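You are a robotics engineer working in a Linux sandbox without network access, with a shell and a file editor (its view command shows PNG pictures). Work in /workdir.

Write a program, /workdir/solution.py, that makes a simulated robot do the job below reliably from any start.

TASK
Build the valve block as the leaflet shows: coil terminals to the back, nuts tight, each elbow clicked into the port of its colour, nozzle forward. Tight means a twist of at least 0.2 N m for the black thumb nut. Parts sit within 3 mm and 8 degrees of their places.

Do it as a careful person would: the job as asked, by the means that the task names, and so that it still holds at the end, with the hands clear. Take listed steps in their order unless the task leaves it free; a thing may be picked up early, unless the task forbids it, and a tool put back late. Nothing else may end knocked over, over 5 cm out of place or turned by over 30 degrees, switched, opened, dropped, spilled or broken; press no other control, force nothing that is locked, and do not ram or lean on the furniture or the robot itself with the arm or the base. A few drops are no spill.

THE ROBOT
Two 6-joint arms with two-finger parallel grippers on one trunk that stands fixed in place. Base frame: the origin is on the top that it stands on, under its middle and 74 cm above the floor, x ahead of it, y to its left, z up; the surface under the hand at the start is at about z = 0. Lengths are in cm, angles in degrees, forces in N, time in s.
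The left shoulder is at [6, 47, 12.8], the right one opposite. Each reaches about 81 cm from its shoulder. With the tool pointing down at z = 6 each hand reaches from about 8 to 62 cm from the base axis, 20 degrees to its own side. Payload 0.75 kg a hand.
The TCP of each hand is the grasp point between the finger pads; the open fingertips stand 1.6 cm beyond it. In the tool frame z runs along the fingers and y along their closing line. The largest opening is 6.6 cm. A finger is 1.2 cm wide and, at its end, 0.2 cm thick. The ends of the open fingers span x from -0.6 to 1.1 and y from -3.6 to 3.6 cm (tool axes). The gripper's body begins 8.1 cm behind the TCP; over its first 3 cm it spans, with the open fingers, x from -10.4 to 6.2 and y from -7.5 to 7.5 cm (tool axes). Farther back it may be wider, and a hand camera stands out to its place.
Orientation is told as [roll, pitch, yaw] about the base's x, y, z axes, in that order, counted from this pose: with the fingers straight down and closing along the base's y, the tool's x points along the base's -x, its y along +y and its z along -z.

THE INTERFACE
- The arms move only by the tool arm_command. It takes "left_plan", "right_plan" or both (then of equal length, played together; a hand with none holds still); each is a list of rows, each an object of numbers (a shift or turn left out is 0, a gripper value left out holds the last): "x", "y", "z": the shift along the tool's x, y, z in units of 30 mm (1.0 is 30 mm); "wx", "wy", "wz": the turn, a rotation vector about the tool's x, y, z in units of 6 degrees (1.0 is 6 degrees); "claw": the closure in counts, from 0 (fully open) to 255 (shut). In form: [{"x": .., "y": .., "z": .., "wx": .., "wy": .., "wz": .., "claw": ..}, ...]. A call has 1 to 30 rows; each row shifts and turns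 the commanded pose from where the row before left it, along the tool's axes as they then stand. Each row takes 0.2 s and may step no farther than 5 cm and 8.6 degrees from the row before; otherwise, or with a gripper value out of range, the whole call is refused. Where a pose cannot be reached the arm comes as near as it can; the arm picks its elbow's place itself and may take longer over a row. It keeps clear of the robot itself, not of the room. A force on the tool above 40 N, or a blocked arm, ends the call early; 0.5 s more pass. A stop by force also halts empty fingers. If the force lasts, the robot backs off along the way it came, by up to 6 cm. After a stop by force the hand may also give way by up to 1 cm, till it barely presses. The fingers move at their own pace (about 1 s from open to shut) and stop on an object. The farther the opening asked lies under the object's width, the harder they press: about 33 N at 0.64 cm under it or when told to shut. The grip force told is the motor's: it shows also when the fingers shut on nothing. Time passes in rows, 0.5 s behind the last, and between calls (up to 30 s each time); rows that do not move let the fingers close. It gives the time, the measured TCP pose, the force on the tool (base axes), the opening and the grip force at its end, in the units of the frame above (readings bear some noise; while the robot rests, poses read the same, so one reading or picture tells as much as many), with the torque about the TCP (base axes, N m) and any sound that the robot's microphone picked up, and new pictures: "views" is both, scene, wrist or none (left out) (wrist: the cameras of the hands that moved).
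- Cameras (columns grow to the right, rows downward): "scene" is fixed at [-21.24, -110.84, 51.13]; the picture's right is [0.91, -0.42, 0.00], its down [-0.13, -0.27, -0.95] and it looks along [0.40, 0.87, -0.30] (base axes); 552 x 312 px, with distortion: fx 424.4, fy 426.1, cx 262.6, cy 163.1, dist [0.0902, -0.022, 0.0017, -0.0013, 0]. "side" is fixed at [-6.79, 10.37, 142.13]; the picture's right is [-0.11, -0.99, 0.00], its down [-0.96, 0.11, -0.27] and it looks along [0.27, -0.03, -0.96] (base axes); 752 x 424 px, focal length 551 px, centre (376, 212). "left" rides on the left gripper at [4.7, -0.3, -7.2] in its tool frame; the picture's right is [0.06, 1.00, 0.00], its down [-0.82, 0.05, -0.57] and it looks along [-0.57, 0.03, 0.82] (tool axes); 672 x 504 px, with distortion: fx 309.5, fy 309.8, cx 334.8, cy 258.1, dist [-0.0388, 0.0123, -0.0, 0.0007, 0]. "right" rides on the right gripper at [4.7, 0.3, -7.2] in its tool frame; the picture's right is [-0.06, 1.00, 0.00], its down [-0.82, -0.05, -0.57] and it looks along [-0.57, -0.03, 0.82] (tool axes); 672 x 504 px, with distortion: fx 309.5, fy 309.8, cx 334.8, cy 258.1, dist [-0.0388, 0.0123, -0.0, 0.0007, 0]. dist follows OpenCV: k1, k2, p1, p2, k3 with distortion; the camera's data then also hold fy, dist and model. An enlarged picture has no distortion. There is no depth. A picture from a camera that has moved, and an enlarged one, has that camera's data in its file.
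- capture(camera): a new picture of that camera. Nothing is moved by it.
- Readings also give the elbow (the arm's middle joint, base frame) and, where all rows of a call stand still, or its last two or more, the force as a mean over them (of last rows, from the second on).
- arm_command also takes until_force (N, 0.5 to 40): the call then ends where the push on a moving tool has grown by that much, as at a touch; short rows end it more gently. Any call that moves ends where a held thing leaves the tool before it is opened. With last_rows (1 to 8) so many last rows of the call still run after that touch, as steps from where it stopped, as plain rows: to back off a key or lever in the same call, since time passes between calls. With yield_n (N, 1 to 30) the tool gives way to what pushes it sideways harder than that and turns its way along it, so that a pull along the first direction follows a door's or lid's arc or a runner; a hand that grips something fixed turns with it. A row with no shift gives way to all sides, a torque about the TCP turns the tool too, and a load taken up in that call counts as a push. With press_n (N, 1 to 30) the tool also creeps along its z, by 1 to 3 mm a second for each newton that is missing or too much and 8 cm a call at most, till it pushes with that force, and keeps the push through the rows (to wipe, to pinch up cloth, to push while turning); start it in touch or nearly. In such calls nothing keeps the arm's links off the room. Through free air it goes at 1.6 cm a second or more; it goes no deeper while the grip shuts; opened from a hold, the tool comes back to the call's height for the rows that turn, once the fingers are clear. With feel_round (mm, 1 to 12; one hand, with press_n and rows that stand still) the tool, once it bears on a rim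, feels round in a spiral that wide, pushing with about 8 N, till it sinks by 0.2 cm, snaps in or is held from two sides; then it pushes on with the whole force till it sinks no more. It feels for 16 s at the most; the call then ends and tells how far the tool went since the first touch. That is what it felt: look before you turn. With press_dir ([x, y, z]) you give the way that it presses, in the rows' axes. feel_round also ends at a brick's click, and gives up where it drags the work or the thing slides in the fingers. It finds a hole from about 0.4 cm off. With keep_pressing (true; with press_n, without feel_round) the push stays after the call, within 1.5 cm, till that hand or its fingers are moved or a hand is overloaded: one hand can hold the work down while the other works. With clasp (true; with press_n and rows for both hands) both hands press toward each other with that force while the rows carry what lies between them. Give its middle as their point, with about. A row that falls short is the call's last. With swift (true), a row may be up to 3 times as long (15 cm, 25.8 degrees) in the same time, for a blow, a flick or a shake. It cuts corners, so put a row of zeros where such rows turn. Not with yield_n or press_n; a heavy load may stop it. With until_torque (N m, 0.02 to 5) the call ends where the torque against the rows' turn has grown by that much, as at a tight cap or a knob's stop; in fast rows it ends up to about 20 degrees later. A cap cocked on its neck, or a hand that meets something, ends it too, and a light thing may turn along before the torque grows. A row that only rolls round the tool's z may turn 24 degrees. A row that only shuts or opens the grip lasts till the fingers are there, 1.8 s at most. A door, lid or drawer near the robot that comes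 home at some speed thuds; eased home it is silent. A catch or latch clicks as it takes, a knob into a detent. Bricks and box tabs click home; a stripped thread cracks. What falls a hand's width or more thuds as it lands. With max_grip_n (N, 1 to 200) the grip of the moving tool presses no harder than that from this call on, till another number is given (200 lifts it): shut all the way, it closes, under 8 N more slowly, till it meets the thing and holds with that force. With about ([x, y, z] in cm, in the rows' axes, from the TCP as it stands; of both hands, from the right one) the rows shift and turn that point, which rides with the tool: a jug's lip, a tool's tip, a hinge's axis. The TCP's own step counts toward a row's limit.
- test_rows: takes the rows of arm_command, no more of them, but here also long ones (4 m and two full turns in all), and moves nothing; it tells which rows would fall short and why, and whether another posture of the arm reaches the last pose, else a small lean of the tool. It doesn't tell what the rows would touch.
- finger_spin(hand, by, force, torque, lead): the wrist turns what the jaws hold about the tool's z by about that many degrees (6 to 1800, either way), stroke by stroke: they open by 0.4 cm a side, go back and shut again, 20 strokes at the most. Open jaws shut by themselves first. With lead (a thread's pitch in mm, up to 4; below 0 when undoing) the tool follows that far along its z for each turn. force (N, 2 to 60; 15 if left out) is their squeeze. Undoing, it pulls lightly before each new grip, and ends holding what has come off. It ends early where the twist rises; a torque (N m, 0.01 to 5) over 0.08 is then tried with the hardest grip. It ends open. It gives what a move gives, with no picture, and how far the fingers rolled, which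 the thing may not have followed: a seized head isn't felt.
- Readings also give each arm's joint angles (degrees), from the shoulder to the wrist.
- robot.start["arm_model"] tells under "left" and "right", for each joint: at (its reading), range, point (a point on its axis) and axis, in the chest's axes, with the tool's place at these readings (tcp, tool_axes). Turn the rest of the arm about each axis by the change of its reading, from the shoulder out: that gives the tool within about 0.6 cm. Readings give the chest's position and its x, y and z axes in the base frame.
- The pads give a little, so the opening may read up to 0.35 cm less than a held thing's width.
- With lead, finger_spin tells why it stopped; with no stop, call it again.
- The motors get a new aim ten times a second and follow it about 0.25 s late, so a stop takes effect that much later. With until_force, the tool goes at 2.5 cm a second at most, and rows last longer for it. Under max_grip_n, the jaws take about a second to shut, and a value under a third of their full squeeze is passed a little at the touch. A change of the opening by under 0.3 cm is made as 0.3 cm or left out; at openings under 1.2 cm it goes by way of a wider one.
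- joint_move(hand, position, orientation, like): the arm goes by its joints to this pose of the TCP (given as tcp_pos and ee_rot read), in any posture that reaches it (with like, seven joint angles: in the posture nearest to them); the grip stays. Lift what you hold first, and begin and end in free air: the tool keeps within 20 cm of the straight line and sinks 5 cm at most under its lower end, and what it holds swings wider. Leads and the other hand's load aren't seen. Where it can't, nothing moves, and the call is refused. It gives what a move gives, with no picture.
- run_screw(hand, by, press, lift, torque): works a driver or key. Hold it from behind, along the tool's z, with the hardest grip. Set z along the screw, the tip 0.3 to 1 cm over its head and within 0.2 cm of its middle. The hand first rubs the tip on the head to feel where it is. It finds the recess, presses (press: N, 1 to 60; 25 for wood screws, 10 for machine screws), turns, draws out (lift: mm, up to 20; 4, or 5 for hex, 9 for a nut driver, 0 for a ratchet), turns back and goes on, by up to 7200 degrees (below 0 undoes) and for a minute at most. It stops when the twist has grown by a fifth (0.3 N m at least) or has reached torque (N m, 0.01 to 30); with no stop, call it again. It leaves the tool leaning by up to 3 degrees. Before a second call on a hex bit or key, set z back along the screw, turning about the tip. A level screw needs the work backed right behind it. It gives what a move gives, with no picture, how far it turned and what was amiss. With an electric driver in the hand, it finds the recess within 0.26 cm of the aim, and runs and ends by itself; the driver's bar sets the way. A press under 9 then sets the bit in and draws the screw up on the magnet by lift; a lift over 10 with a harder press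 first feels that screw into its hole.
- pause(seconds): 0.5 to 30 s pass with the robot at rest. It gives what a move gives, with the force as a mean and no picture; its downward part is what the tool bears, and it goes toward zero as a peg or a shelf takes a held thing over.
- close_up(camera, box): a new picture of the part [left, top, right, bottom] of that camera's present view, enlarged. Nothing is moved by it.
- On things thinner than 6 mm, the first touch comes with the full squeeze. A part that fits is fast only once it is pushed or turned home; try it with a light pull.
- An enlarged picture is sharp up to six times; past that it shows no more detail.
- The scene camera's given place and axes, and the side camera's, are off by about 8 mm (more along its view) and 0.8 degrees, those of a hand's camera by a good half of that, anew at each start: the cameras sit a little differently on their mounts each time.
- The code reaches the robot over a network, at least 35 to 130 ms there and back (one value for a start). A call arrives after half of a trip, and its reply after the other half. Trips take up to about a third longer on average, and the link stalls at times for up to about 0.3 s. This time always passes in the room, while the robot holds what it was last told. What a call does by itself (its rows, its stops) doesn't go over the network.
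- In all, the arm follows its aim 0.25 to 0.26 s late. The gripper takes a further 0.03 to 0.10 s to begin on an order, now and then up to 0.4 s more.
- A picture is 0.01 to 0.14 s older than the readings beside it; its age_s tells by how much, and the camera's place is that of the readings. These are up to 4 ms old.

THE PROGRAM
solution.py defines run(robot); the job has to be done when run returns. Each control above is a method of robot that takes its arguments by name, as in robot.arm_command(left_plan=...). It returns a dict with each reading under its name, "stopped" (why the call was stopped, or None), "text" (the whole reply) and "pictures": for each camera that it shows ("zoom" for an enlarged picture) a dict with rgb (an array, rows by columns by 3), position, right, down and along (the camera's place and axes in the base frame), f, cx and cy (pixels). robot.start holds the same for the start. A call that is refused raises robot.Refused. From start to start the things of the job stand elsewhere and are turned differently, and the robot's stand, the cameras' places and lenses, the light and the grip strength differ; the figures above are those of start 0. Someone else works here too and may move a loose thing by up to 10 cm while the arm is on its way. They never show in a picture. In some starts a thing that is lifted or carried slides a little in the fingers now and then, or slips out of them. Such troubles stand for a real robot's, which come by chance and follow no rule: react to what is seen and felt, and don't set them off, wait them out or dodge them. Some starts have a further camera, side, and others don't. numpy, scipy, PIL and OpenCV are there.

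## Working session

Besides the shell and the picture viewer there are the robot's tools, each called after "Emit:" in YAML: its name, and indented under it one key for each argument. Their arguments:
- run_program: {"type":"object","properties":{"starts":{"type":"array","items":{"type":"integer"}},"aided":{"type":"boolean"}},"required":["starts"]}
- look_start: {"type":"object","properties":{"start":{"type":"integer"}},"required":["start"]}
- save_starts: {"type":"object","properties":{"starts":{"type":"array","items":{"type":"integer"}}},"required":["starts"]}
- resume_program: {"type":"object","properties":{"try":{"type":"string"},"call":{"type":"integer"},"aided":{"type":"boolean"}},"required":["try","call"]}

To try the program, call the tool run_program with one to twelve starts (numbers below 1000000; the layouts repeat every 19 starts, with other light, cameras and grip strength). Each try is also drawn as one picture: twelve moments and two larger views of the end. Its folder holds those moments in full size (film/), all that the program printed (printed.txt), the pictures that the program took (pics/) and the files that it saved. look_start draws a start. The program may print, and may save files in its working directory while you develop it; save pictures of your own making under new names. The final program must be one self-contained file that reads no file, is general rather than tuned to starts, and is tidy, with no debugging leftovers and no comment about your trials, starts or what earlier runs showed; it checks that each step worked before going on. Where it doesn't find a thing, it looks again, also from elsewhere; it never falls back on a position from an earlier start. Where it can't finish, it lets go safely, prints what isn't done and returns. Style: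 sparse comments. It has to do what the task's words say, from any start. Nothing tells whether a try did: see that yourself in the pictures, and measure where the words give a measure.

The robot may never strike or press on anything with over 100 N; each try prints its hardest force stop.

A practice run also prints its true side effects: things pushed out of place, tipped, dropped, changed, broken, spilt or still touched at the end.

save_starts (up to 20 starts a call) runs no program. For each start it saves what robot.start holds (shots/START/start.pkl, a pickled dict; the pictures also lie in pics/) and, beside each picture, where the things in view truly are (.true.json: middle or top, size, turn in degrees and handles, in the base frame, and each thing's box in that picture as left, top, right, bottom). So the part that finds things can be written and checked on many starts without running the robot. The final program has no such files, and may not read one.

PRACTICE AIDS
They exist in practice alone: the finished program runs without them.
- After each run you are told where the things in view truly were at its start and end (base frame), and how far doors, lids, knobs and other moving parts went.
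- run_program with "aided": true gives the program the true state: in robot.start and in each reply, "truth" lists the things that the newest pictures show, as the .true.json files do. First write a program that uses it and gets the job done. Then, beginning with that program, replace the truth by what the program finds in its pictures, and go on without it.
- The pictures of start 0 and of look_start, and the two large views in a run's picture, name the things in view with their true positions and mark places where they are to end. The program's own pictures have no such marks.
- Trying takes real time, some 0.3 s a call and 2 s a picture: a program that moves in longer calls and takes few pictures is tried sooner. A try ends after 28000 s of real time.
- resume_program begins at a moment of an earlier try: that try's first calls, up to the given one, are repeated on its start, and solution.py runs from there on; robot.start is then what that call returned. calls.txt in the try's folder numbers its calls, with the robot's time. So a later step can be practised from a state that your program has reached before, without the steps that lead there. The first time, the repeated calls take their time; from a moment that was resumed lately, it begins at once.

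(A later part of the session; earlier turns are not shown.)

```bash
cd /workdir/dev; cat d_arm.py d2_ground.py
```

```text
# ---------------------------------------------------------------- the arms

class Arm:
    """One arm. Its pose is the true one: the readings corrected by what its camera has seen."""

    WAIST = -75.5, 63  # farther round, the arm would meet its own foot
    SLACK = np.array([0.3, 0.55, 0.4, 0.2, 0.25, 0.35])
    DOUBT = np.array([1, 0.4, 0.4, 2.5, 2.5, 2.5, 0.2, 0.2, 0.35, 0.35, 0.5, 0.5, 0.5, 0.5, 1.5, 0.4, 0.2, 0.1, 0.1, 0.2])

    def __init__(self, robot, side):
        self.robot, self.side, self.sign = robot, side, 1 if side == 'left' else -1
        self.chain = Chain(robot.start['arm_model'][side], robot.start['chest position'])
        self.limits = self.chain.limits + (5.0, -5.0)
        self.limits[0] = sorted(np.multiply(self.WAIST, self.sign))
        self.errors, self.lag = np.zeros(20), np.zeros(6)
        self.sightings, self.load, self.tip = [], None, np.eye(4)
        self.take(robot.start)
        picture = robot.start['pictures'][side]
        self.told_mount = inv(self.chain.fk(self.q)) @ camera_pose(picture)
        self.focal, self.size = picture['f'], np.array(picture['rgb'].shape[1::-1])

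    def take(self, reply):
        R = Rotation.from_euler('xyz', reply[self.side + '_ee_rot'], degrees=True).as_matrix() @ DOWN
        self.q = self.chain.ik(frame(reply[self.side + '_tcp_pos'], R))[0]
        self.opening, self.reply = reply[self.side + '_opening'], reply

    def bias(self, q):
        elbow, wrist, _ = self.chain.points(q)
        out = rz(q[..., 0])[..., 0]
        levers = [((wrist - p) * out).sum(-1)[..., None] / 30 for p in (self.chain.shoulder, elbow)]
        return self.errors[:6] + sum(k * lever * u for k, lever, u in zip(self.errors[6:8], levers, np.eye(6)[1:]))

    @property
    def stand(self):
        return frame(self.chain.shoulder) @ twist(self.errors[14:]) @ frame(-self.chain.shoulder)

    @property
    def mount(self):
        return inv(self.tip) @ self.told_mount @ twist(self.errors[8:14])

    @property
    def pose(self):
        return self.locate(self.q)

    def locate(self, q):
        return self.stand @ self.chain.fk(q + self.bias(q)) @ self.tip

    def joints(self, T):
        q, margin = self.chain.ik(inv(self.stand) @ T @ inv(self.tip))
        return q - self.bias(q), margin

    def strain(self, T):
        """What it costs the arm to take these poses; infinite where it can't."""
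        q, margin = self.joints(T)
        room = np.minimum(q - self.limits[:, 0], self.limits[:, 1] - q).min(-1)
        cost = np.maximum(2.5 - margin, 0) + np.maximum(5 - room, 0) / 8 + np.maximum(35 - q[..., 4], 0) / 10
        cost += np.maximum(22 - norm((self.chain.points(q)[1] - self.chain.shoulder)[..., :2]), 0) / 2
        return np.where((margin > 0.5) & (room > 0) & (q[..., 4] > 15), cost + np.abs(q[..., 5]) / 200, np.inf)

    def calibrate(self, block, free):
        """Fits the joints' and the mount's errors, and the block's place if it is free, to the sightings."""
        home = self.chain.ik(tool(self.chain.shoulder + (35, 0, -5)))[0]  # here the tip is where it is read

        def misfit(x):
            self.errors = x[:20]
            place = block @ twist([x[20], x[21], 0, 0, 0, x[22]])
            cameras = self.locate(np.array([s[0] for s in self.sightings])) @ self.mount
            rows = np.ravel([w @ offset(place, C @ seen) for C, (_, seen, w) in zip(cameras, self.sightings)])
            return np.r_[rows / (1 + (rows / 3) ** 2) ** 0.3, x[:20] / self.DOUBT, x[20:] * (0.2 if free else 1e3),
                         (self.locate(home) - self.chain.fk(home))[:3, 3] / 0.3]

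        x = least_squares(misfit, np.r_[self.errors, 0, 0, 0], x_scale='jac', max_nfev=30).x
        misfit(x)
        return block @ twist([x[20], x[21], 0, 0, 0, x[22]])

    def sight_fingers(self, views):
        for view in views:
            view.pose, view.screens = self.mount, []
        fit = Fit(views, Shape(fingers(views[0].opening)), np.eye(4), [0.4] * 6, 0.6)
        if fit.score > 0.5:
            self.tip = self.tip @ frame(fit.pose[:3, 3])
        for view in views:
            self.register(view)

    def look(self, point=None, zoom=1.0):
        """A picture from the hand's camera, enlarged round a point if one is given."""
        if zoom <= 1:
            picture = self.robot.capture(camera=self.side)['pictures'][self.side]
        else:
            p, half = at(inv(self.pose @ self.mount), point), self.size / 2 / zoom
            middle = np.clip(p[:2] / p[2] * self.focal + self.size / 2, half, self.size - half)
            window = np.r_[middle - half, middle + half].round(1).tolist()
            picture = self.robot.close_up(camera=self.side, box=window)['pictures']['zoom']
        view = View(picture)
        self.q = view.q = self.chain.ik(view.pose @ inv(self.told_mount))[0]
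        view.arm, view.opening = self, self.opening
        return self.register(view)

    def register(self, view):
        view.hand = self.locate(view.q)
        view.pose = view.hand @ self.mount
        view.screens = [(view.hand, solid) for solid in fingers(view.opening) + finger_roots(view.opening)]
        return view

    def rows(self, path):
        poses = self.chain.fk(np.vstack([self.q + self.lag, path]))
        return [dict(zip(('x', 'y', 'z', 'wx', 'wy', 'wz'), (offset(A, B) / [3, 3, 3, 6, 6, 6]).tolist()))
                for A, B in zip(poses, poses[1:])]

    def play(self, path, opening=None, pressing=False, **options):
        """Runs through joint angles, a row each. The motors' aim stays beyond a touch only while pressing."""
        for i in range(0, len(path), 30):
            part = path[i:i + 30]
            rows = self.rows(part)
            if opening is not None:
                rows[0]['claw'] = float(np.clip(255 * (1 - opening / WIDE), 0, 255))
            self.take(self.robot.arm_command(**{self.side + '_plan': rows}, **options))
            self.behind = part[-1] - self.q
            stopped = self.reply['stopped']
            self.lag = self.behind if pressing and not stopped else np.clip(self.behind, -self.SLACK, self.SLACK)
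            if stopped:
                self.lag = np.zeros(6)
                return False
        return True

    def grip(self, opening):
        self.take(self.robot.arm_command(**{self.side + '_plan': [{'claw': 255 * max(1 - opening / WIDE, 0.0)}]}))

    def roll(self, angle, step, **options):
        """Turns the hand about its own axis; false if that was stopped."""
        n = int(abs(angle) / step) + 1
        self.take(self.robot.arm_command(**{self.side + '_plan': [{'wz': float(angle / n / 6)}] * n}, **options))
        self.lag[5] = np.sign(angle) * self.SLACK[5]
        if self.reply['stopped']:
            self.lag = np.zeros(6)
        return not self.reply['stopped']

    def wrist_step(self, point, shift):
        """The turns of the wrist joints, which have the least friction, that shift a point in x, y and yaw."""
        J = np.array([drift(self.pose, T, point) for T in self.locate(self.q + 0.01 * np.eye(6)[3:])]) / 0.01
        return np.r_[0, 0, 0, np.linalg.solve(J @ J.T + 0.003 * np.eye(3), J @ shift)]

    def nudge(self, goal, point, down, gain=1.0):
        """Lowers the aim and steers a point of the tool over its place."""
        d = self.joints(raised(self.pose, -down))[0] - self.q + self.wrist_step(point, gain * drift(self.pose, goal, point))
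        if abs(d[5]) > 0.05 and np.sign(d[5]) * self.lag[5] < 0.2:
            self.lag[5] += 0.3 * np.sign(d[5])
        return self.play(self.q + self.lag + np.linspace(0, 1, 4)[1:, None] * d, pressing=True)

    def stir(self, point, radius, yaw):
        """Rubs a point of the tool round in a spiral, out and back, and rocks the tool about the upright."""
        t = np.linspace(0, 1, 25)[1:]
        shifts = np.sin(np.pi * t)[:, None] * np.c_[radius * rz(1080 * t)[:, :2, 0], yaw * np.sin(8 * np.pi * t)]
        return self.play(self.q + self.lag + [self.wrist_step(point, shift) for shift in shifts], pressing=True)

    def timed(self, path, speed=1.0):
        """The joint angles of a path at even times, starting and ending gently."""
        poses = self.chain.fk(path)
        steps = [offset(A, B) for A, B in zip(poses, poses[1:])]
        rows = np.r_[0, np.cumsum([max(norm(d[:3]) / 4, norm(d[3:]) / 7.5, 1e-6) for d in steps])]
        t = np.linspace(0, 1, int(1.6 * rows[-1] / speed) + 3)[1:]
        return np.stack([np.interp((3 - 2 * t) * t * t * rows[-1], rows, q) for q in path.T], 1)

    def straight(self, A, B):
        return self.joints(np.array([between(A, B, t) for t in np.linspace(0, 1, 7)]))[0]

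    def follow(self, legs, speed=1.0, **options):
        path = np.vstack([self.timed(leg, speed) for leg in legs] + [legs[-1][-1]])
        drive = np.clip(np.diff(np.vstack([self.q, path]), axis=0) * 1e3, -1, 1)
        for i in range(1, len(drive)):
            drive[i] += drive[i - 1] * (1 - np.abs(drive[i]))
        return self.play(path + drive * self.SLACK, **options)

    def move(self, goal, speed=0.6, **options):
        return self.follow([self.straight(self.pose, goal)], speed, **options)

    def within_reach(self, T):
        inward = np.r_[self.chain.shoulder[:2] - T[:2, 3], 0]
        options = frame(np.arange(30)[:, None] * inward / norm(inward)) @ T
        return options[np.argmax(self.joints(options)[1] > 0.7)] if self.joints(T)[1] < 0.4 else T

    def route(self, goal, ground, opening, then=()):
        """A way up, across and down, as low as the ground allows; None if the robot itself is in the way."""
        wide = max(self.opening, opening or 0)
        for height in np.arange(min(self.pose[2, 3], goal[2, 3]), 36, 1.5):
            up, over = (self.within_reach(raised(T, max(height - T[2, 3], 0))) for T in (self.pose, goal))
            across = np.linspace(self.joints(up)[0], self.joints(over)[0], 50)
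            if ground.free(self.locate(across), wide, self.load).all():
                legs = [self.straight(self.pose, up), across, self.straight(over, goal)]
                path = np.vstack([across[::7], legs[2][-1]] + [self.joints(T)[0] for T in then])
                if 'would fall short:' not in self.robot.test_rows(**{self.side + '_plan': self.rows(path)})['text']:
                    return [leg for leg in legs if np.ptp(leg, axis=0).max() > 0.3] or [across]
                return None

    def travel(self, goal, ground, opening=None, then=()):
        """Goes to a pose, if it can, and if it can go on from there to the poses in `then`."""
        legs = self.route(goal, ground, opening, then)
        if legs is None:
            return False
        arrived = self.follow(legs, opening=opening)
        miss = offset(self.pose, goal)
        if not arrived or norm(miss[:3]) > 1.5 or norm(miss[3:]) > 5:
            raise Trouble('the %s arm did not get to its pose: %s' % (self.side, self.reply['stopped']))
        return True

    def settle(self, goal, across=0.06, up=0.15, turned=0.7, tries=6, point=(0, 0, 0)):
        """Brings a point of the tool to its place with the fewest joints, each driven past its friction."""
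        scale = np.array([across, across, up, turned, turned, turned])
        tip = frame(point)

        def error(T):
            return np.r_[(goal @ tip - T @ tip)[:3, 3], rotvec(goal[:3, :3] @ T[:3, :3].T)] / scale

        for _ in range(tries):
            now = error(self.pose)
            if norm(now[:2]) < 1 and np.abs(now[2:]).max() < 1:
                return True
            J = np.array([now - error(T) for T in self.locate(self.q + 0.01 * np.eye(6))]).T / 0.01
            choices = []
            for used in np.array(list(itertools.product((1, 0), repeat=6))[:-1]):
                d = np.linalg.lstsq(J * used, now, rcond=None)[0] * used
                choices.append((np.sum((J @ d - now) ** 2) + 0.01 * np.sum((J * used) ** 2), d))
            d = min(choices, key=lambda choice: choice[0])[1]
            self.play(np.tile(self.q + np.where(d != 0, d + np.sign(d) * self.SLACK, 0.6 * self.lag), (2, 1)))
        return False


class Ground:
    """How high things stand over the bench, on grids that widen them by a tight, a fair and a roomy margin."""

    CELL, CORNER, SIZE, MARGINS = 0.125, np.array([-25, -75]), (880, 1200), (0.05, 0.45, 1.2)

    def __init__(self, obstacles, floor=0.0):
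        self.maps = [np.full(self.SIZE, floor, np.float32) for _ in self.MARGINS]
        for outline, top in sorted(obstacles, key=lambda obstacle: obstacle[1]):
            rim = [self.cells(outline)[:, ::-1].astype(np.int32)]
            for heights, margin in zip(self.maps, self.MARGINS):
                cv2.fillPoly(heights, rim, max(float(top), floor))
                cv2.polylines(heights, rim, True, max(float(top), floor), int(2 * margin / self.CELL) + 1)

    @classmethod
    def cells(cls, P):
        return np.clip((P[..., :2] - cls.CORNER) / cls.CELL + 0.5, 0, np.array(cls.SIZE) - 1).astype(int)

    def height(self, level, P):
        i = self.cells(P)
        return self.maps[level][i[..., 0], i[..., 1]]

    def gap(self, level, poses, P):
        """The least height of the points over the ground, in each of the poses."""
        P = P @ np.swapaxes(poses[:, :3, :3], 1, 2) + poses[:, None, :3, 3]
        return (P[..., 2] - self.height(level, P)).min(1)

    def free(self, poses, opening, load=None):
        """In which poses the hand has the room that it needs on its way."""
        points = np.vstack(hand_points(opening) + (() if load is None else (load,)))
        return self.gap(2, poses, points) > 0.8

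    def cramp(self, poses, opening):
        """What it costs the hand to work in these poses; infinite where it would touch something."""
        tips, body = hand_points(opening)
        tight, fair, roomy = (self.gap(level, poses, tips) for level in range(3))
        near, far = (self.gap(level, poses, body) for level in (1, 2))
        cost = np.clip(0.25 - tight, 0, 1) * 4 + 1.5 * (fair < -0.1) + 0.5 * (roomy < -0.1) + np.clip(2 - far, 0, 2)
        return np.where((tight > -0.05) & (near > 0.5), cost, np.inf)


def outlines(T, solids):
    placed = [at(T, solid.points) for solid in solids]
    return [(cv2.convexHull(np.float32(P[:, :2]))[:, 0], P[:, 2].max()) for P in placed]
```

```bash
cd /workdir/dev; cat f_bench.py g_plan.py
```

```text
class Thing:
    def __init__(self, kind, pose, score=1.0, guesses=()):
        self.kind, self.pose, self.score, self.guesses = kind, pose, score, guesses

    @property
    def middle(self):
        return at(self.pose, self.kind.middle)

    def covers(self, point):
        rim = cv2.convexHull(np.float32(at(self.pose, self.kind.points)[:, :2]))
        return cv2.pointPolygonTest(rim, (float(point[0]), float(point[1])), True) > -0.3


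class Bench:
    """What stands where: the fixed things, the loose parts and the parts that are built in."""

    def __init__(self, shoulders):
        self.shoulders, self.block, self.loose, self.built = shoulders, None, [], []

    def find_block(self, rings):
        for four in itertools.combinations(sorted(rings, key=lambda ring: -ring[1][1]), 4):
            colours, P = zip(*four)
            steps = np.diff(P, axis=0)
            if len(set(colours)) == 4 and np.abs(norm(steps) - 4).max() < 0.6 and np.ptp(steps, axis=0).max() < 0.5:
                R = rz(heading(steps.sum(0)) + 90)
                self.block = frame(np.mean(P, 0) - R @ (PORT_X, 0, TOP), R)
                self.ports, self.shape = colours, block_shape(colours)

    def sight_block(self, view):
        """Notes how the block lies before the camera, for the arm's calibration."""
        rings = find_rings(view)
        if self.block is None:
            return self.find_block(rings)
        ports = {colour: (PORT_X, y, TOP) for colour, y in zip(self.ports, ROW) if colour != 'yellow'}
        rings = [(ports[c], view.pixels(p)) for c, p in rings if c in ports and norm(at(self.block, ports[c]) - p) < 5]
        if len(rings) > 1:
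            (P, uv), spread = zip(*rings), np.array([3, 3, 1, 2, 2, 5])
            pose = self.block @ twist(least_squares(
                lambda d: np.r_[(view.pixels(at(self.block @ twist(d), P)) - uv).ravel(), d / spread], np.zeros(6)).x)
            fit = Fit([view], self.shape, pose, spread, 0.5, pose)
            if fit.score > 0.4:
                sureness = weighting(fit.info / 4, [0.03] * 3 + [0.1] * 3)
                view.arm.sightings.append((view.q, inv(view.pose) @ fit.pose, sureness))

    def chart(self, views):
        """Finds the leaflet and the racks. Whatever else hides a wide piece of the mat counts as a box."""
        self.fixed = [(self.block, BLOCK_BULK + self.shape.solids), (np.eye(4), MAST)]
        self.fixed += [(frame(p * (1, 1, 0)), FEET) for p in self.shoulders]
        for view in views:
            view.label()
        bare = share(views, 'mat', 0) > 0.05
        self.fixed.append((find_tent(bare, self.block), TENT))
        self.boxes, self.racks = [], []
        free = self.ground().height(1, GRID) < 0.5
        disc = cv2.getStructuringElement(cv2.MORPH_ELLIPSE, (33, 33))
        hidden = cv2.dilate(cv2.morphologyEx(np.uint8(~bare & free), cv2.MORPH_OPEN, disc), np.ones((9, 9)))
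        self.mat, self.hidden = free & (hidden == 0), hidden.copy()
        hidden[:int((12 - CORNER[0]) / CELL)] = 0
        rims = cv2.findContours(hidden, cv2.RETR_EXTERNAL, cv2.CHAIN_APPROX_SIMPLE)[0]
        self.boxes = [(CORNER + CELL * rim[:, 0, ::-1], 10) for rim in rims]
        self.screen(views)
        fits = [[Fit(nearest(views, rack.middle), shape, rack.pose, [0.5, 0.5, 0.1, 0.1, 0.1, 3], 0.6)
                 for shape in (ELBOW_RACK, PLUNGER_RACK)] for rack in self.search(views, [RACK], [])[:2]]
        fits.sort(key=lambda pair: pair[1].score - pair[0].score)
        self.racks = [pair[i].pose for i, pair in enumerate(fits)]

    def ground(self, without=None, floor=0.0):
        groups = self.fixed + [(T, RACK_BULK) for T in self.racks]
        groups += [(thing.pose, thing.kind.shape.solids) for thing in self.loose + self.built if thing is not without]
        return Ground(self.boxes + [outline for group in groups for outline in outlines(*group)], floor)

    def screen(self, views):
        groups = self.fixed + [(thing.pose, thing.kind.shape.solids) for thing in self.built]
        for view in views:
            view.label([(T, solid) for T, solids in groups for solid in solids])
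            for z in (0, 3, 6, 9):
                back = np.linalg.inv(view.homography((*CORNER, z), CELL))
                view.labels[cv2.warpPerspective(self.hidden, back, view.size, flags=EXACT, borderValue=int(z == 0)) > 0] = 0

    def bare(self, ground, spot, radius):
        disc = loop((*spot, 0), np.linspace(0, radius, 5).repeat(16), 80)
        cells = np.int32((disc[:, :2] - CORNER) / CELL)
        return ground.height(0, disc).max() == 0 and self.mat[tuple(cells.T)].all()

    def seats(self, kind):
        """The places where a part of this kind is still missing."""
        if kind is PLUNGER:
            seats = [Place(frame((TUBE_X, y, TOP + 1.4)), 1.3, 1.3) for y in ROW]
        elif kind is COIL:
            seats = [Place(frame((TUBE_X, y, TOP + 0.4)), 2.3, 0.4) for y in ROW]
        elif kind is BAR:
            seats = [Place(frame((TUBE_X, 0, 5.9)), 2.5, 0.1, 25)]
        elif kind is NUT:
            seats = [Place(frame((TUBE_X, y, 7.4)), 1, 0, 5) for y in STUDS]
        else:
            seats = [Place(frame((PORT_X, ROW[self.ports.index(kind.name.split()[0])], TOP)), 1.4)]
        for seat in seats:
            seat.pose, seat.final = self.block @ seat.pose, True
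        taken = [thing.pose[:2, 3] for thing in self.built if thing.kind is kind]
        return [seat for seat in seats if all(norm(seat.pose[:2, 3] - p) > 1 for p in taken)]

    def holes(self):
        """The holes of the rack that suits the elbows."""
        return at(self.racks[0], HOLES) if self.racks else []

    def search(self, views, kinds, known, region=True):
        """The things of these kinds that the pictures show, the surest first."""
        found = []
        for kind in kinds:
            names, elbow = kind.patches[-1][1], kind in ELBOWS.values()
            evidence = share(views, names, kind.height - 0.3 * elbow) * (self.mat & region)
            sharp, blunt = (cv2.GaussianBlur(evidence, (0, 0), k * kind.spread / CELL) for k in (1, 3))
            spots = [spot for spot in peaks(sharp - blunt, 0.05, kind.radius)
                     if not any(thing.covers(spot) for thing in known)]
            for spot in spots[:2 * kind.count + 4]:
                options = match(kind, spot, views, kind.rests, 0.6 + kind.spread * 0.6)
                for hole in self.holes() if elbow else ():
                    if norm(hole[:2] - spot) < 2.5:
                        options += match(kind, hole[:2], views, [(frame((0, 0, 1.9)), 0)], 0.4)
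                if options:
                    options.sort(key=lambda option: -option[0])
                    found.append(Thing(kind, options[0][1], options[0][0], [pose for _, pose in options]))
        kept = []
        for thing in sorted(found, key=lambda thing: -thing.score):
            if thing.score > 0.45 and not any(other.covers(thing.middle) for other in known + kept):
                kept.append(thing)
        return kept

    def update(self, views, centre=(0, 0), radius=200):
        """Brings the loose parts round a point up to date with the pictures."""
        self.screen(views)
        for view in views:
            racks = view.silhouette([(T, solid) for T in self.racks for solid in RACK_BULK])
            view.labels[racks & among(view.labels, 'dark wood')] = LABELS.index('mat')
        region = norm(GRID - centre[:2]) < radius + 2
        known = [thing for thing in self.loose if norm(thing.middle[:2] - centre[:2]) > radius
                 or not any(view.read(view.labels, at(thing.pose, thing.kind.points)).all() for view in views)]
        for kinds in [BAR], [COIL, NUT, *ELBOWS.values()], [PLUNGER]:
            known += self.search(views, kinds, known, region)
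        self.loose = known


# ---------------------------------------------------------------- choosing grasps

BACK = frame((0, 0, -3))


class Place:
    """A pose to let go of a part in. It lies `depth` down a hole or a pin, and then falls by `drop`."""

    def __init__(self, pose, depth=0.0, drop=0.0, lean=52, cost=0.0, final=False):
        self.pose, self.depth, self.drop, self.lean, self.cost, self.final = pose, depth, drop, lean, cost, final


class Plan:
    """The cheapest way for a part to one of its seats, put down for new grasps where that helps."""

    def __init__(self, arms, bench, thing, seats):
        self.arms, self.bench, self.thing, self.kind = arms, bench, thing, thing.kind
        self.ground, self.seats = bench.ground(thing), seats
        self.takes = self.costs([Place(thing.pose)])[:, 0]
        self.consider(seats)
        if self.cost > 7 and np.isfinite(self.takes).any():
            self.consider(seats + self.stops())

    def costs(self, places, grasps=None, widths=None):
        """For each arm, place, twin pose of the part and grasp: what it costs to work there."""
        grasps, widths = (self.kind.grasps, self.kind.widths) if grasps is None else (grasps, widths)
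        hands = (np.array([place.pose for place in places])[:, None] @ self.kind.twins)[:, :, None] @ grasps
        leans, finals = (np.array(v)[:, None, None] for v in zip(*[(place.lean, place.final) for place in places]))
        tilt = np.degrees(np.arccos(np.clip(-hands[..., 2, 2], -1, 1)))
        openings = np.broadcast_to(widths + np.where(finals, 0.4, 1.0), tilt.shape)
        costs = np.full((len(self.arms),) + tilt.shape, np.inf)
        for opening in np.unique(openings[tilt < leans]):
            chosen = (tilt < leans) & (openings == opening)
            H = hands[chosen]
            cost = np.array([np.max([arm.strain(T) for T in (H, H @ BACK, raised(H, 2))], 0) for arm in self.arms])
            for i in np.array_split(np.flatnonzero(np.isfinite(cost).any(0)), len(H) // 2000 + 1):
                cost[:, i] += np.maximum(self.ground.cramp(H[i], opening), self.ground.cramp(H[i] @ BACK, opening))
            costs[:, chosen] = cost + (tilt[chosen] / 25) ** 2
        return costs + finals * (1 + hands[..., 0, 0])

    def consider(self, places):
        table = self.costs(places).min(2) + self.kind.costs
        final, extra = np.array([(place.final, place.cost) for place in places]).T
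        values = np.where(final, 0, np.inf)
        for _ in range(4):
            onward = (table + values[:, None]).min(1, keepdims=True)
            values = np.where(final, 0, (table + onward).min((0, 2)) + extra)
        self.places, self.values, self.totals = places, values, self.takes + onward

    @property
    def cost(self):
        return self.totals.min()

    def stops(self):
        """Bare spots of the mat, and holes of the rack, where the part can be put down on its way."""
        kind, spots = self.kind, []
        rests = [rest for rest, odd in kind.rests if odd < 0.1]
        for spot in sorted(itertools.product(range(14, 46, 2), range(-36, 37, 2)), key=lambda p: abs(p[1])):
            if all(norm(np.subtract(spot, other)) > 7 for other in spots) and self.bench.bare(self.ground, spot, 3.5):
                spots.append(spot)
        poses = [frame((*spot, 0), rz(yaw)) @ rest for spot in spots for rest in rests
                 for yaw in range(0, 360 // len(kind.twins), 30)]
        rim = np.vstack([kind.points, along(ConvexHull(kind.points).points, 1)[0]]) if kind is BAR else kind.points
        stops = [Place(T, cost=4) for T in poses if self.ground.height(2, at(T, rim)).max() == 0]
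        if kind in ELBOWS.values():
            others = [thing.middle for thing in self.bench.loose if thing is not self.thing]
            stops += [Place(frame(hole + (0, 0, 0.1), rz(yaw)), 1.3, cost=RACK_COST) for hole in self.bench.holes()
                      if all(norm(hole[:2] - other[:2]) > 4 for other in others) for yaw in range(0, 360, 30)]
        return stops

    def choose(self):
        """The arm, the part's twin pose and the number of the best grasp not yet handed out."""
        if not np.isfinite(self.cost):
            raise Trouble('no grasp brings the %s to its seat' % self.kind.name)
        a, t, g = np.unravel_index(np.argmin(self.totals), self.totals.shape)
        self.totals[a, t, g] = np.inf
        return self.arms[a], self.thing.pose @ self.kind.twins[t], g

    def place(self, arm, hold, width):
        """Where to take the part, now that it is known how it lies in the hand."""
        while True:
            costs = self.costs(self.places, inv(hold)[None], np.array([width]))[self.arms.index(arm), ..., 0]
            costs += self.values[:, None]
            i, t = np.unravel_index(np.argmin(costs), costs.shape)
            if np.isfinite(costs[i, t]):
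                return self.places[i], self.places[i].pose @ self.kind.twins[t]
            if len(self.places) > len(self.seats):
                raise Trouble('nowhere to put the %s' % self.kind.name)
            self.consider(self.seats + self.stops())
RACK_COST = 2
```

```bash
cd /workdir/dev; cat h_job.py spy.py off.py t12.py t15.py; cat ../lg.sh ../mv.py
```

```text
# ---------------------------------------------------------------- the job

SURVEY = [(22, 14, 0, 0), (38, 22, 0, 0), (48, 38, 0, 0), (27, 40, 0, 0), (14, 30, 0, 15), (9, 16, -5, 25)]
ASPECTS = [(0, 0, 0, 20), (35, -15, 0, 17), (-40, 10, 15, 17), (-85, 0, 0, 19), (0, -25, -15, 16), (-20, -10, 30, 18)]
LOOKS = np.array([rz(yaw) @ ry(pitch) @ rx(roll) @ DOWN for yaw in range(-180, 180, 20)
                  for pitch in range(-30, 46, 15) for roll in range(-30, 31, 15)])


class Job:
    def __init__(self, robot):
        self.robot, self.arms = robot, [Arm(robot, 'left'), Arm(robot, 'right')]
        self.bench = Bench([arm.chain.shoulder for arm in self.arms])
        self.ground = Ground([], 24)

    def park(self, arm):
        goal = tool((24, 38 * arm.sign, 28))
        if norm((arm.pose - goal)[:3, 3]) > 4:
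            arm.travel(goal, self.ground, WIDE)

    def use(self, arm):
        self.park(self.arms[arm is self.arms[0]])
        return arm

    def survey(self):
        views = []
        for arm in self.arms:
            for x, y, yaw, pitch in SURVEY:
                self.use(arm).travel(tool((x, y * arm.sign, 28), yaw * arm.sign, pitch), self.ground, WIDE)
                views.append(arm.look())
        return views

    def calibrate(self, views):
        for view in views:
            self.bench.sight_block(view)
        for arm in self.arms:
            if arm.sightings:
                self.bench.block = arm.calibrate(self.bench.block, arm is self.arms[0])

    def circle_block(self, arm):
        """Looks at the block from several sides."""
        target = at(self.bench.block, (-1, 2 * arm.sign, TOP))
        sideways = rz(heading(target - arm.chain.shoulder))[:, 1]
        for yaw, pitch, roll, distance in ASPECTS:
            R = np.array([rot(-lean * sideways) @ rz(yaw * arm.sign) @ ry(k * pitch) @ rx(k * roll * arm.sign) @ DOWN
                          for k in (1, 0.6, 0.2) for lean in (0, 8, 16, 24)])
            poses = frame(target - R @ at(arm.mount, (0, -0.35 * distance, distance)), R)
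            for pose in poses[np.isfinite(arm.strain(poses)) & self.ground.free(poses, WIDE)][:1]:
                self.use(arm).travel(pose, self.ground, WIDE)
                yield arm.look()

    def prepare(self):
        """Finds the block, calibrates both arms on it and maps the bench."""
        for arm in self.arms:
            arm.move(arm.within_reach(raised(arm.pose, max(28 - arm.pose[2, 3], 0.1))))
        views = self.survey()
        for view in views:
            if self.bench.block is None:
                self.bench.find_block(find_rings(view))
        if self.bench.block is None:
            raise Trouble('the manifold is not in sight')
        self.calibrate(views)
        self.bench.chart([view.arm.register(view) for view in views])
        self.ground = self.bench.ground(floor=4)
        for arm in self.arms:
            for view in self.circle_block(arm):
                self.calibrate([view])
                views.append(view)
            arm.sight_fingers([view for view in views if view.arm is arm][2:5])
        self.bench.chart([view.arm.register(view) for view in views])
        self.bench.update(views)
        self.ground = self.bench.ground(floor=3)

    def view(self, point, distance=17):
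        """A picture down on a point, from the arm that gets there best."""
        options = []
        for arm in self.arms:
            ray = at(arm.mount, (0, -0.25 * distance, distance))
            poses = frame(point - LOOKS @ ray, LOOKS)
            slant = 1 + (LOOKS @ (ray - arm.mount[:3, 3]))[:, 2] / distance
            cost = arm.strain(poses) + 10 * slant + np.abs(arm.joints(poses)[0] - arm.q).max(1) / 150
            cost += 0.08 * (norm(point - arm.chain.shoulder) + np.where(self.ground.free(poses, WIDE), 0, np.inf))
            options += zip(cost, itertools.repeat(arm), poses)
        for cost, arm, pose in sorted(options, key=lambda option: option[0])[:60:3]:
            if np.isfinite(cost) and self.use(arm).travel(pose, self.ground, WIDE):
                return arm.look()
        raise Trouble('no view of the point %s' % point.round())

    def inspect(self, thing):
        """The part as a near look shows it, or None if it is not there."""
        view = self.view(thing.middle)
        self.bench.loose.remove(thing)
        self.bench.update([view], thing.middle, 6 + thing.kind.radius)
        near = [other for other in self.bench.loose if other.kind is thing.kind and norm(other.middle - thing.middle) < 3]
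        if not near:
            self.bench.update([self.view(thing.middle, 28)], thing.middle, 14)
            return None
        thing, tried = near[0], []
        view = view.arm.look(thing.middle, np.clip(11 / thing.kind.radius, 1, 4))
        for guess in thing.guesses:
            if len(tried) < 5 and all(norm(offset(guess, other)[3:]) > 40 for other in tried):
                tried.append(guess)
        fits = [Fit([view], thing.kind.shape, guess, [0.5, 0.5, 0.1, 0.3, 0.3, 10], 0.4) for guess in tried]
        best = max(fits, key=lambda fit: fit.score + thing.kind.whiteness(view, fit.pose))
        note('inspect', thing.kind.name, thing.middle, thing.score, np.array([f.score for f in fits]), np.array([thing.kind.whiteness(view, f.pose) for f in fits]), best.moved)
        thing.pose = best.pose
        return thing

    def next_part(self, kind):
        for _ in range(8):
            things = [thing for thing in self.bench.loose if thing.kind is kind]
            if not things:
                self.bench.update(self.survey())
                continue
            thing = self.inspect(max(things, key=lambda thing: thing.score))
            if thing:
                return thing
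        raise Trouble('no %s is in sight' % kind.name)

    def pick(self, plan):
        """Takes the part; gives the arm, the part's pose in its hand and the width between its fingers."""
        thing, kind = plan.thing, plan.kind
        while True:
            arm, pose, g = plan.choose()
            grasp, width = kind.grasps[g], kind.widths[g]
            opening = min(width + np.array([1.8, 1.4, 1]), key=lambda w: plan.ground.cramp((pose @ grasp)[None], w)[0])
            if self.use(arm).travel(pose @ grasp @ BACK, self.ground, opening, [pose @ grasp]):
                break
        note('pick', arm.side, 'cost', plan.cost, 'tilt', np.degrees(np.arccos(-(pose @ grasp)[2, 2])))
        view = arm.look(at(pose, kind.middle), np.clip(6 / kind.radius, 1, 4))
        fit = Fit([view], kind.shape, pose, [0.4, 0.4, 0.2, 0.3, 0.3, 5], 0.6)
        note('hover', fit.score, fit.moved); show(view, (kind.shape, fit.pose))
        if fit.score < 0.3:
            raise Trouble('the %s is not where it was' % kind.name)
        goal = fit.pose @ grasp
        near = goal @ frame((0, 0, at(inv(grasp), kind.points)[:, 2].min().clip(0, TIP) - TIP - 0.3))
        arm.move(near)
        note('near part', offset(near, arm.pose))
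        arm.settle(near, 0.15, 0.25, 1.5, 3, PAD)
        arm.move(goal, 0.3)
        note('at part', offset(goal, arm.pose))
        arm.settle(goal, 0.2, 0.15, 1.5, 2, PAD)
        miss = offset(fit.pose @ grasp, arm.pose)
        arm.grip(0)
        note('gripped', miss, arm.opening, width)
        if not -0.5 < arm.opening - width < 0.3:
            arm.grip(width + 1)
            arm.move(arm.pose @ BACK)
            raise Trouble('the fingers did not get the %s' % kind.name)
        self.bench.loose.remove(thing)
        hold = inv(grasp @ twist(miss * (1, 0, 1, 0, 1, 0)))
        arm.load = at(hold, kind.points)
        arm.move(arm.within_reach(raised(arm.pose, 3)))
        return arm, self.in_hand(arm, kind, hold), width

    def in_hand(self, arm, kind, hold):
        view = arm.look(at(arm.pose @ hold, kind.middle), np.clip(5 / kind.radius, 1, 4))
        fit = Fit([view], kind.shape, view.hand @ hold, [0.3, 0.03, 0.2, 0.5, 3, 0.5], 0.3, view.hand @ frame(PAD))
        note('in hand', fit.score, fit.moved); show(view, (kind.shape, fit.pose))
        if fit.score < 0.25:
            raise Trouble('the %s is not in the fingers' % kind.name)
        return inv(view.hand) @ fit.pose

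    def put(self, arm, kind, hold, width, place, pose):
        if not arm.travel(raised(pose, place.depth + 1.5) @ inv(hold), self.ground, then=[pose @ inv(hold)]):
            raise SystemError
        hold = self.in_hand(arm, kind, hold)
        aim = pose
        if place.depth:
            view = arm.look()
            things = self.bench.built + self.bench.loose + [Thing(kind, view.hand @ hold)]
            view.screens += [(thing.pose, solid) for thing in things for solid in thing.kind.shape.solids]
            shape, T = (self.bench.shape, self.bench.block) if place.final else (ELBOW_RACK, self.bench.racks[0])
            fit = Fit([view], shape, T, [0.15, 0.15, 0.1, 0.3, 0.3, 0.5], 0.3, frame(pose[:3, 3]))
            note('target', fit.score, fit.count, fit.moved); show(view, (shape, fit.pose), (kind.shape, view.hand @ hold))
            aim = fit.pose @ inv(T) @ pose
        goal = aim @ inv(hold)
        if place.depth:
            self.insert(arm, goal, place.depth, at(hold, (0, 0, kind.points[:, 2].min())), 6 * (kind is BAR))
        else:
            arm.move(goal)
        note('release', offset(goal, arm.pose))
        if kind is NUT and place.final:
            self.tighten(arm, width)
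        if kind in ELBOWS.values() and place.final:
            arm.move(raised(goal, -2), 0.2, pressing=True)
            note('pushed', offset(goal, arm.pose))
            arm.move(goal)
        arm.grip(width + 0.4)
        arm.load = None
        arm.move(arm.pose @ BACK)
        view = arm.look(at(pose, kind.middle), 1.5)
        fit = Fit([view], kind.shape, raised(aim, -place.drop), [0.05, 0.05, 0.3, 1, 1, 3], 0.5)
        note('left', fit.score, fit.moved); show(view, (kind.shape, fit.pose))
        (self.bench.built if place.final else self.bench.loose).append(Thing(kind, raised(pose, -place.drop)))

    def insert(self, arm, goal, depth, point, rock):
        """Lowers a part into or onto its seat. Where it bears on the rim, it is rubbed round till it sinks."""
        def height():
            return at(arm.pose, point)[2] - at(goal, point)[2]

        arm.move(raised(goal, depth + 0.7), 0.3)
        arm.nudge(goal, point, height() - depth - 0.3, 0.7)
        aim, lowest, stalls, log = height(), depth, 0, []
        while stalls < 12:
            inside = lowest < depth - 0.35
            if stalls % 2 == 0 < stalls:
                arm.stir(point, 0.04 * stalls + 0.03, rock * (0.04 * stalls + 0.03))
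            down = aim - max(min(lowest, height()) - (1.4 if inside else 0.8) - 0.05 * stalls, -0.6)
            aim -= down
            arm.nudge(goal, point, down, 0.7)
            log.append('%d: %.1f %.1f %.2f %.1f;' % (stalls, *drift(goal, arm.pose, point) * (10, 10, 1), (height() - depth) * 10))
            if height() < 0.2:
                note('INSERTED', *log, height())
                return
            if not inside and height() < depth - 0.35:
                goal = frame((*drift(goal, arm.pose, point)[:2], 0)) @ goal
            stalls += height() > lowest - 0.2
            lowest = min(lowest, height())
        note('STUCK', *log)
        raise SystemError

    def tighten(self, arm, width):
        """Runs a nut down with a light grip, stroke by stroke, and then draws it tight."""
        goal = arm.pose
        for stroke in range(16):
            start = arm.q[5]
            free = arm.roll(arm.limits[5, 1] - start, 20, until_torque=0.12, max_grip_n=10)
            note('stroke', arm.q[5] - start, arm.reply[arm.side + '_moment'], arm.opening, arm.pose[:3, 3] - goal[:3, 3])
            if not free:
                for k in range(4):
                    start = arm.q[5]
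                    arm.roll(20, 1.5, until_torque=0.3, max_grip_n=200)
                    note('tight', arm.q[5] - start, arm.reply[arm.side + '_moment'], arm.opening, arm.pose[:3, 3] - goal[:3, 3])
                break
            goal = frame(goal[:3, 3] - (0, 0, (arm.q[5] - start) / 3600), rz(drift(goal, arm.pose, PAD)[2]) @ goal[:3, :3])
            arm.grip(width + 1.2)
            arm.settle(goal, 0.2, 0.15, 1.5, 3)
            arm.roll(-315, 23)
            arm.grip(0)

    def advance(self, kind):
        plan = Plan(self.arms, self.bench, self.next_part(kind), self.bench.seats(kind))
        self.ground = self.bench.ground(floor=3)
        arm, hold, width = self.pick(plan)
        self.put(arm, kind, hold, width, *plan.place(arm, hold, width))
        self.ground = self.bench.ground(floor=3)

    def recover(self):
        for arm in self.arms:
            if arm.load is not None:
                arm.load, spot = None, arm.pose[:3, 3] * (1, 1, 0)
                arm.grip(3)
                self.bench.update([self.view(spot, 28)], spot, 14)

    def build(self):
        for kind in PLUNGER, COIL, BAR, NUT, *ELBOWS.values():
            while self.bench.seats(kind):
                checkpoint(self, kind.name)
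                try:
                    self.advance(kind)
                except Trouble as trouble:
                    note('TROUBLE', trouble)
                    self.recover()
        for arm in self.arms:
            self.park(arm)


def run(robot):
    job = resumed(robot)
    if job is None:
        job = Job(robot)
        job.prepare()
    job.build()


import pickle as _pk, sys as _sys, traceback as _tb, os as _os, json as _js, time as _tm
np.set_printoptions(precision=2, suppress=True, linewidth=200)
_OPT = _js.load(open('/workdir/dev/opt.json')) if _os.path.exists('/workdir/dev/opt.json') else {}
class Spy:
    def __init__(s, robot):
        s.robot, s.start, s.Refused, s.n, s.k = robot, robot.start, robot.Refused, 0, 0
        s.f = open('spy.txt', 'w'); s.p = open('views.pkl', 'wb')
        global SPY; SPY = s
    def __getattr__(s, name):
        def call(**k):
            r = getattr(s.robot, name)(**k); s.n += 1
            fr = [f.name for f in _tb.extract_stack()[:-1] if f.filename.endswith('solution.py')][3:]
            h = 'left' if 'left_plan' in k else 'right' if 'right_plan' in k else k.get('hand')
            o = {a: (len(b) if a.endswith('plan') else b) for a, b in k.items() if a != 'box'}
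            extra = [l for l in r['text'].split('\n') if l and not l.startswith(('t:', 'left_', 'right_', 'chest'))]
            print(s.n, r.get('t'), '>'.join(fr), name, o, *([r[h + x] for x in ('_tcp_pos', '_ee_rot', '_force', '_opening')] if h and h + '_force' in r else []), ' | '.join(extra)[:600] if h else '', file=s.f, flush=True)
            return r
        return call
def note(*a): print('   #', SPY.n, *[round(float(x), 2) if isinstance(x, (float, np.floating)) else x for x in a], file=SPY.f, flush=True)
def show(v, *pairs):
    _pk.dump(dict(n=SPY.n, fits=[T for _, T in pairs]), SPY.p)
    im = np.ascontiguousarray(v.raw).copy()
    for (shape, T), col in zip(pairs, [(255, 0, 255), (255, 255, 0), (0, 255, 255)]):
        P = at(T, shape.edges(at(inv(T), v.eye))[0])
        for u in v.pixels(P[v.shows(P)]): cv2.circle(im, tuple(np.round(u * 16).astype(int).tolist()), 12, col, -1, cv2.LINE_AA, 4)
    cv2.imwrite('v%03d.jpg' % SPY.n, im[..., ::-1])
_KINDS = {k.name: k for k in [PLUNGER, COIL, BAR, NUT, RACK, *ELBOWS.values()]}
class _P(_pk.Pickler):
    def persistent_id(s, o):
        if isinstance(o, Spy): return 'robot'
        if isinstance(o, Kind): return o.name
        if isinstance(o, type) and globals().get(o.__name__) is o: return '.' + o.__name__
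        if isinstance(o, Ground): return 'ground'
        if isinstance(o, dict) and 'left_tcp_pos' in o: return 'reply'
class _U(_pk.Unpickler):
    def persistent_load(s, i):
        return SPY if i == 'robot' else None if i in ('ground', 'reply') else globals()[i[1:]] if i[0] == '.' else _KINDS[i]
def checkpoint(job, tag):
    note('=== checkpoint', tag)
    _P(open('cp%d.pkl' % SPY.n, 'wb')).dump((job, SPY.start))if 0 else _P(open('cp%d.pkl' % SPY.n, 'wb')).dump(job)
    SPY.k += 1
    if SPY.k > _OPT.get('steps', 999): raise SystemError('enough')
def resumed(robot):
    if 'resume' not in _OPT: return None
    job = _U(open(_OPT['resume'], 'rb')).load(); SPY.n = int(_OPT['resume'].split('cp')[-1][:-4])
    job.ground = job.bench.ground(floor=3)
    return job
_look = Arm.look
def look(self, *a, **k):
    v = _look(self, *a, **k)
    _pk.dump(dict(n=SPY.n, side=self.side, q=v.q, opening=v.opening, jpg=cv2.imencode('.png', v.raw)[1], f=v.f, centre=v.centre, pose=v.pose, hand=v.hand), SPY.p); SPY.p.flush()
    return v
Arm.look = look
_run = run
def run(robot):
    try: _run(Spy(robot))
    except SystemError: pass
_follow = Arm.follow
def follow(self, legs, *a, **k):
    q, lag = self.q.copy(), self.lag.copy(); r = _follow(self, legs, *a, **k)
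    d = legs[-1][-1] - legs[-1][-2]
    print(_js.dumps([self.side, *[np.round(v, 3).tolist() for v in (q, lag, legs[-1][-1], d, self.q)], len(legs), self.load is not None, a]), file=open('moves.txt', 'a'))
    return r
Arm.follow = follow
"""Offline helpers: load the code and recorded data."""
import glob, json, pickle, sys, os, time
def code(*extra):
    src = ''.join(open('/workdir/dev/' + f).read() for f in ('a_geo.py b_shape.py b2_things.py c_view.py d_arm.py d2_ground.py'.split() + list(extra) + ['dbg.py']))
    open('/tmp/joined.py', 'w').write(src)
    return compile(src, '/tmp/joined.py', 'exec')
def folder(s):
    return '/workdir/runs/%03d_start%d/' % (14 if s == 0 else 15 if s < 10 else 16, s)
def truth(s):
    T = {}
    for f in glob.glob('/workdir/shots/%d/pics/*.true.json' % s):
        for t in json.load(open(f))['things']:
            T[(t['name'], tuple(t['centre']))] = t
    return [T[k] for k in sorted(T)]
class Fake:
    def __init__(self, s):
        self.start = pickle.load(open(folder(s) + 'spy.pkl', 'rb'))[2]
def logs(s):
    return pickle.load(open(folder(s) + 'log.pkl', 'rb'))
def note(*a): print('  #', *a)
def world(G, s, tags=('survey', 'cal', 'fingers')):
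    C = pickle.load(open('/workdir/dev/cal.pkl', 'rb'))[s]
    job = G['Job'](Fake(s)); job.block = C['block']; job.ports = G['COLOURS']; arms = {a.side: a for a in job.arms}; job.views = []
    for a in job.arms: a.errors, a.tip = C['errors'][a.side]
    for l in logs(s):
        if l['tag'] in tags:
            v = G['View'](l['pic']); v.q, v.opening, v.arm, v.tag = l['q'], l['opening'], arms[l['side']], l['tag']; job.views.append(v.arm.register(v))
    return job
def views(G, run):
    f = open(glob.glob('/workdir/runs/%s*' % run)[0] + '/views.pkl', 'rb'); out = {}
    while True:
        try: l = pickle.load(f)
        except EOFError: return out
        if 'fits' in l: out[l['n']].fits = l['fits']; continue
        import cv2
        T = l['pose']; v = G['View'](dict(rgb=cv2.imdecode(l['jpg'], 1), f=l['f'], cx=l['centre'][0], cy=l['centre'][1], position=T[:3, 3], right=T[:3, 0], down=T[:3, 1], along=T[:3, 2]))
        v.hand, v.opening, v.q, v.side = l['hand'], l['opening'], l['q'], l['side']
        v.screens = [(v.hand, s) for s in G['fingers'](v.opening) + G['finger_roots'](v.opening)]; out[l['n']] = v
def checkpoint_job(G, path):
    K = {k.name: k for k in [G['PLUNGER'], G['COIL'], G['BAR'], G['NUT'], G['RACK'], *G['ELBOWS'].values()]}
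    class U(pickle.Unpickler):
        def persistent_load(s, i): return None if i in ('robot', 'ground', 'reply') else G[i[1:]] if i[0] == '.' else K[i]
    return U(open(path, 'rb')).load()
from off import *
exec(code('c2_find.py','f_bench.py','e_data.py'))
out={}
for s in map(int,sys.argv[1:]):
    job=world(globals(),s,('survey','cal'));t0=time.time()
    b=Bench(job.block,COLOURS,[a.chain.shoulder for a in job.arms]);b.chart(job.views);t1=time.time();b.update(job.views)
    T=[t for t in truth(s) if any(k in t['name'] for k in('nut','coil','plunger','bar','elbow'))]
    line='%d %.0fs racks %s %s'%(s,time.time()-t1,round(at(inv(b.block),b.rack[:3,3])[1]),np.array(b.dbg));sc={};bad=[]
    for th in b.loose:
        m=[t for t in T if th.kind.name.split()[0] in t['name'] and th.kind.name.split()[-1] in t['name'] and norm(th.middle[:2]-t['centre'][:2])<1.3]
        if not m: bad.append('FALSE %s %s %.2f'%(th.kind.name,th.middle[:2].round(),th.score));continue
        T.remove(m[0]);sc.setdefault(th.kind.name.split()[-1][0],[]).append(th.score)
        if th.kind is COIL and abs(wrap(heading(th.pose[:,0])-m[0]['yaw']-90))>15: bad.append('coil yaw %s'%th.middle[:2].round())
        if 'elbow' in th.kind.name and abs(th.pose[2,1])<.9: bad.append('rest %s %s'%(th.pose[2,:3].round(),m[0]['tilt']))
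    print(line,*['%s%.2f'%(k,min(v)) for k,v in sorted(sc.items())],bad[:4],len(bad),[(t['name'].split()[-1],t['centre'][:2]) for t in T],flush=True)
    out[s]=dict(loose=[(t.kind.name,t.pose) for t in b.loose],racks=b.racks,boxes=b.boxes,tent=b.fixed[-1][0])
if len(out)==19: pickle.dump(out,open('found.pkl','wb'))
from off import *
exec(code('c2_find.py','f_bench.py','g_plan.py','e_data.py'))
F=pickle.load(open('found.pkl','rb'));K={k.name:k for k in [PLUNGER,COIL,BAR,NUT,*ELBOWS.values()]}
for s in map(int,sys.argv[1:]):
    job=world(globals(),s,());f=F[s];T=truth(s)
    b=Bench(job.block,COLOURS,[a.chain.shoulder for a in job.arms])
    b.fixed=[(b.block,BLOCK_BULK+b.shape.solids),(np.eye(4),MAST)]+[(frame(p*(1,1,0)),FEET) for p in b.shoulders]+[(f['tent'],TENT)]
    b.boxes=f['boxes'];b.racks=sorted(f['racks'],key=lambda T:T[1,3]);b.mat=np.ones(SIZE,bool)
    b.loose=[t for t in (Thing(K[n],P) for n,P in f['loose']) if any(norm(t.middle[:2]-u['centre'][:2])<1.6 for u in T)]
    line='%d'%s;t0=time.time()
    for kind in K.values():
        for th in [t for t in b.loose if t.kind is kind]:
            seats=b.seats(kind);p=Plan(job.arms,b,th,seats);c=p.cost
            if np.isfinite(c):
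                arm,P,g=p.choose();pl,_=p.place(arm,inv(kind.grasps[g]),kind.widths[g])
                line+=' %s%.0f%s'%(kind.name.split()[-1][0],c,'' if pl.final else 'R' if pl.depth else '*')
                if pl.final: seats=[pl]
            else: line+=' [%s %s take %.0f]'%(kind.name,th.middle[:2].round(),p.takes.min())
            b.loose.remove(th);b.built.append(Thing(kind,raised(seats[0].pose,-seats[0].drop-1.4*(kind is NUT))))
    print(line,'%.0fs'%(time.time()-t0),flush=True)
#!/bin/bash
# lg.sh run [pattern]
grep -E "${2:-#|press|finger_spin|click|stop}" /workdir/runs/$1*/spy.txt | sed -E "s/(left|right) joints allow a turn about the tool's z of: \[[^]]*\]//; s/arm_command //; s/advance>//; s/  +/ /g; s/'press_dir': \[[^]]*\],? ?//" | cut -c1-${3:-330}
import sys,glob
from PIL import Image,ImageDraw
d=glob.glob('/workdir/runs/%s*'%sys.argv[1])[0];cols=int(sys.argv[2]);w=int(sys.argv[3]);ims=[]
for n in sys.argv[4:]:
    im=Image.open('%s/v%03d.jpg'%(d,int(n))).convert('RGB');im=im.resize((w,w*3//4),Image.LANCZOS);ImageDraw.Draw(im).text((3,3),n,fill=(255,255,0));ims.append(im)
o=Image.new('RGB',(cols*w,-(-len(ims)//cols)*(w*3//4)))
for i,im in enumerate(ims):o.paste(im,(i%cols*w,i//cols*(w*3//4)))
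o.save('/tmp/a.png')
```

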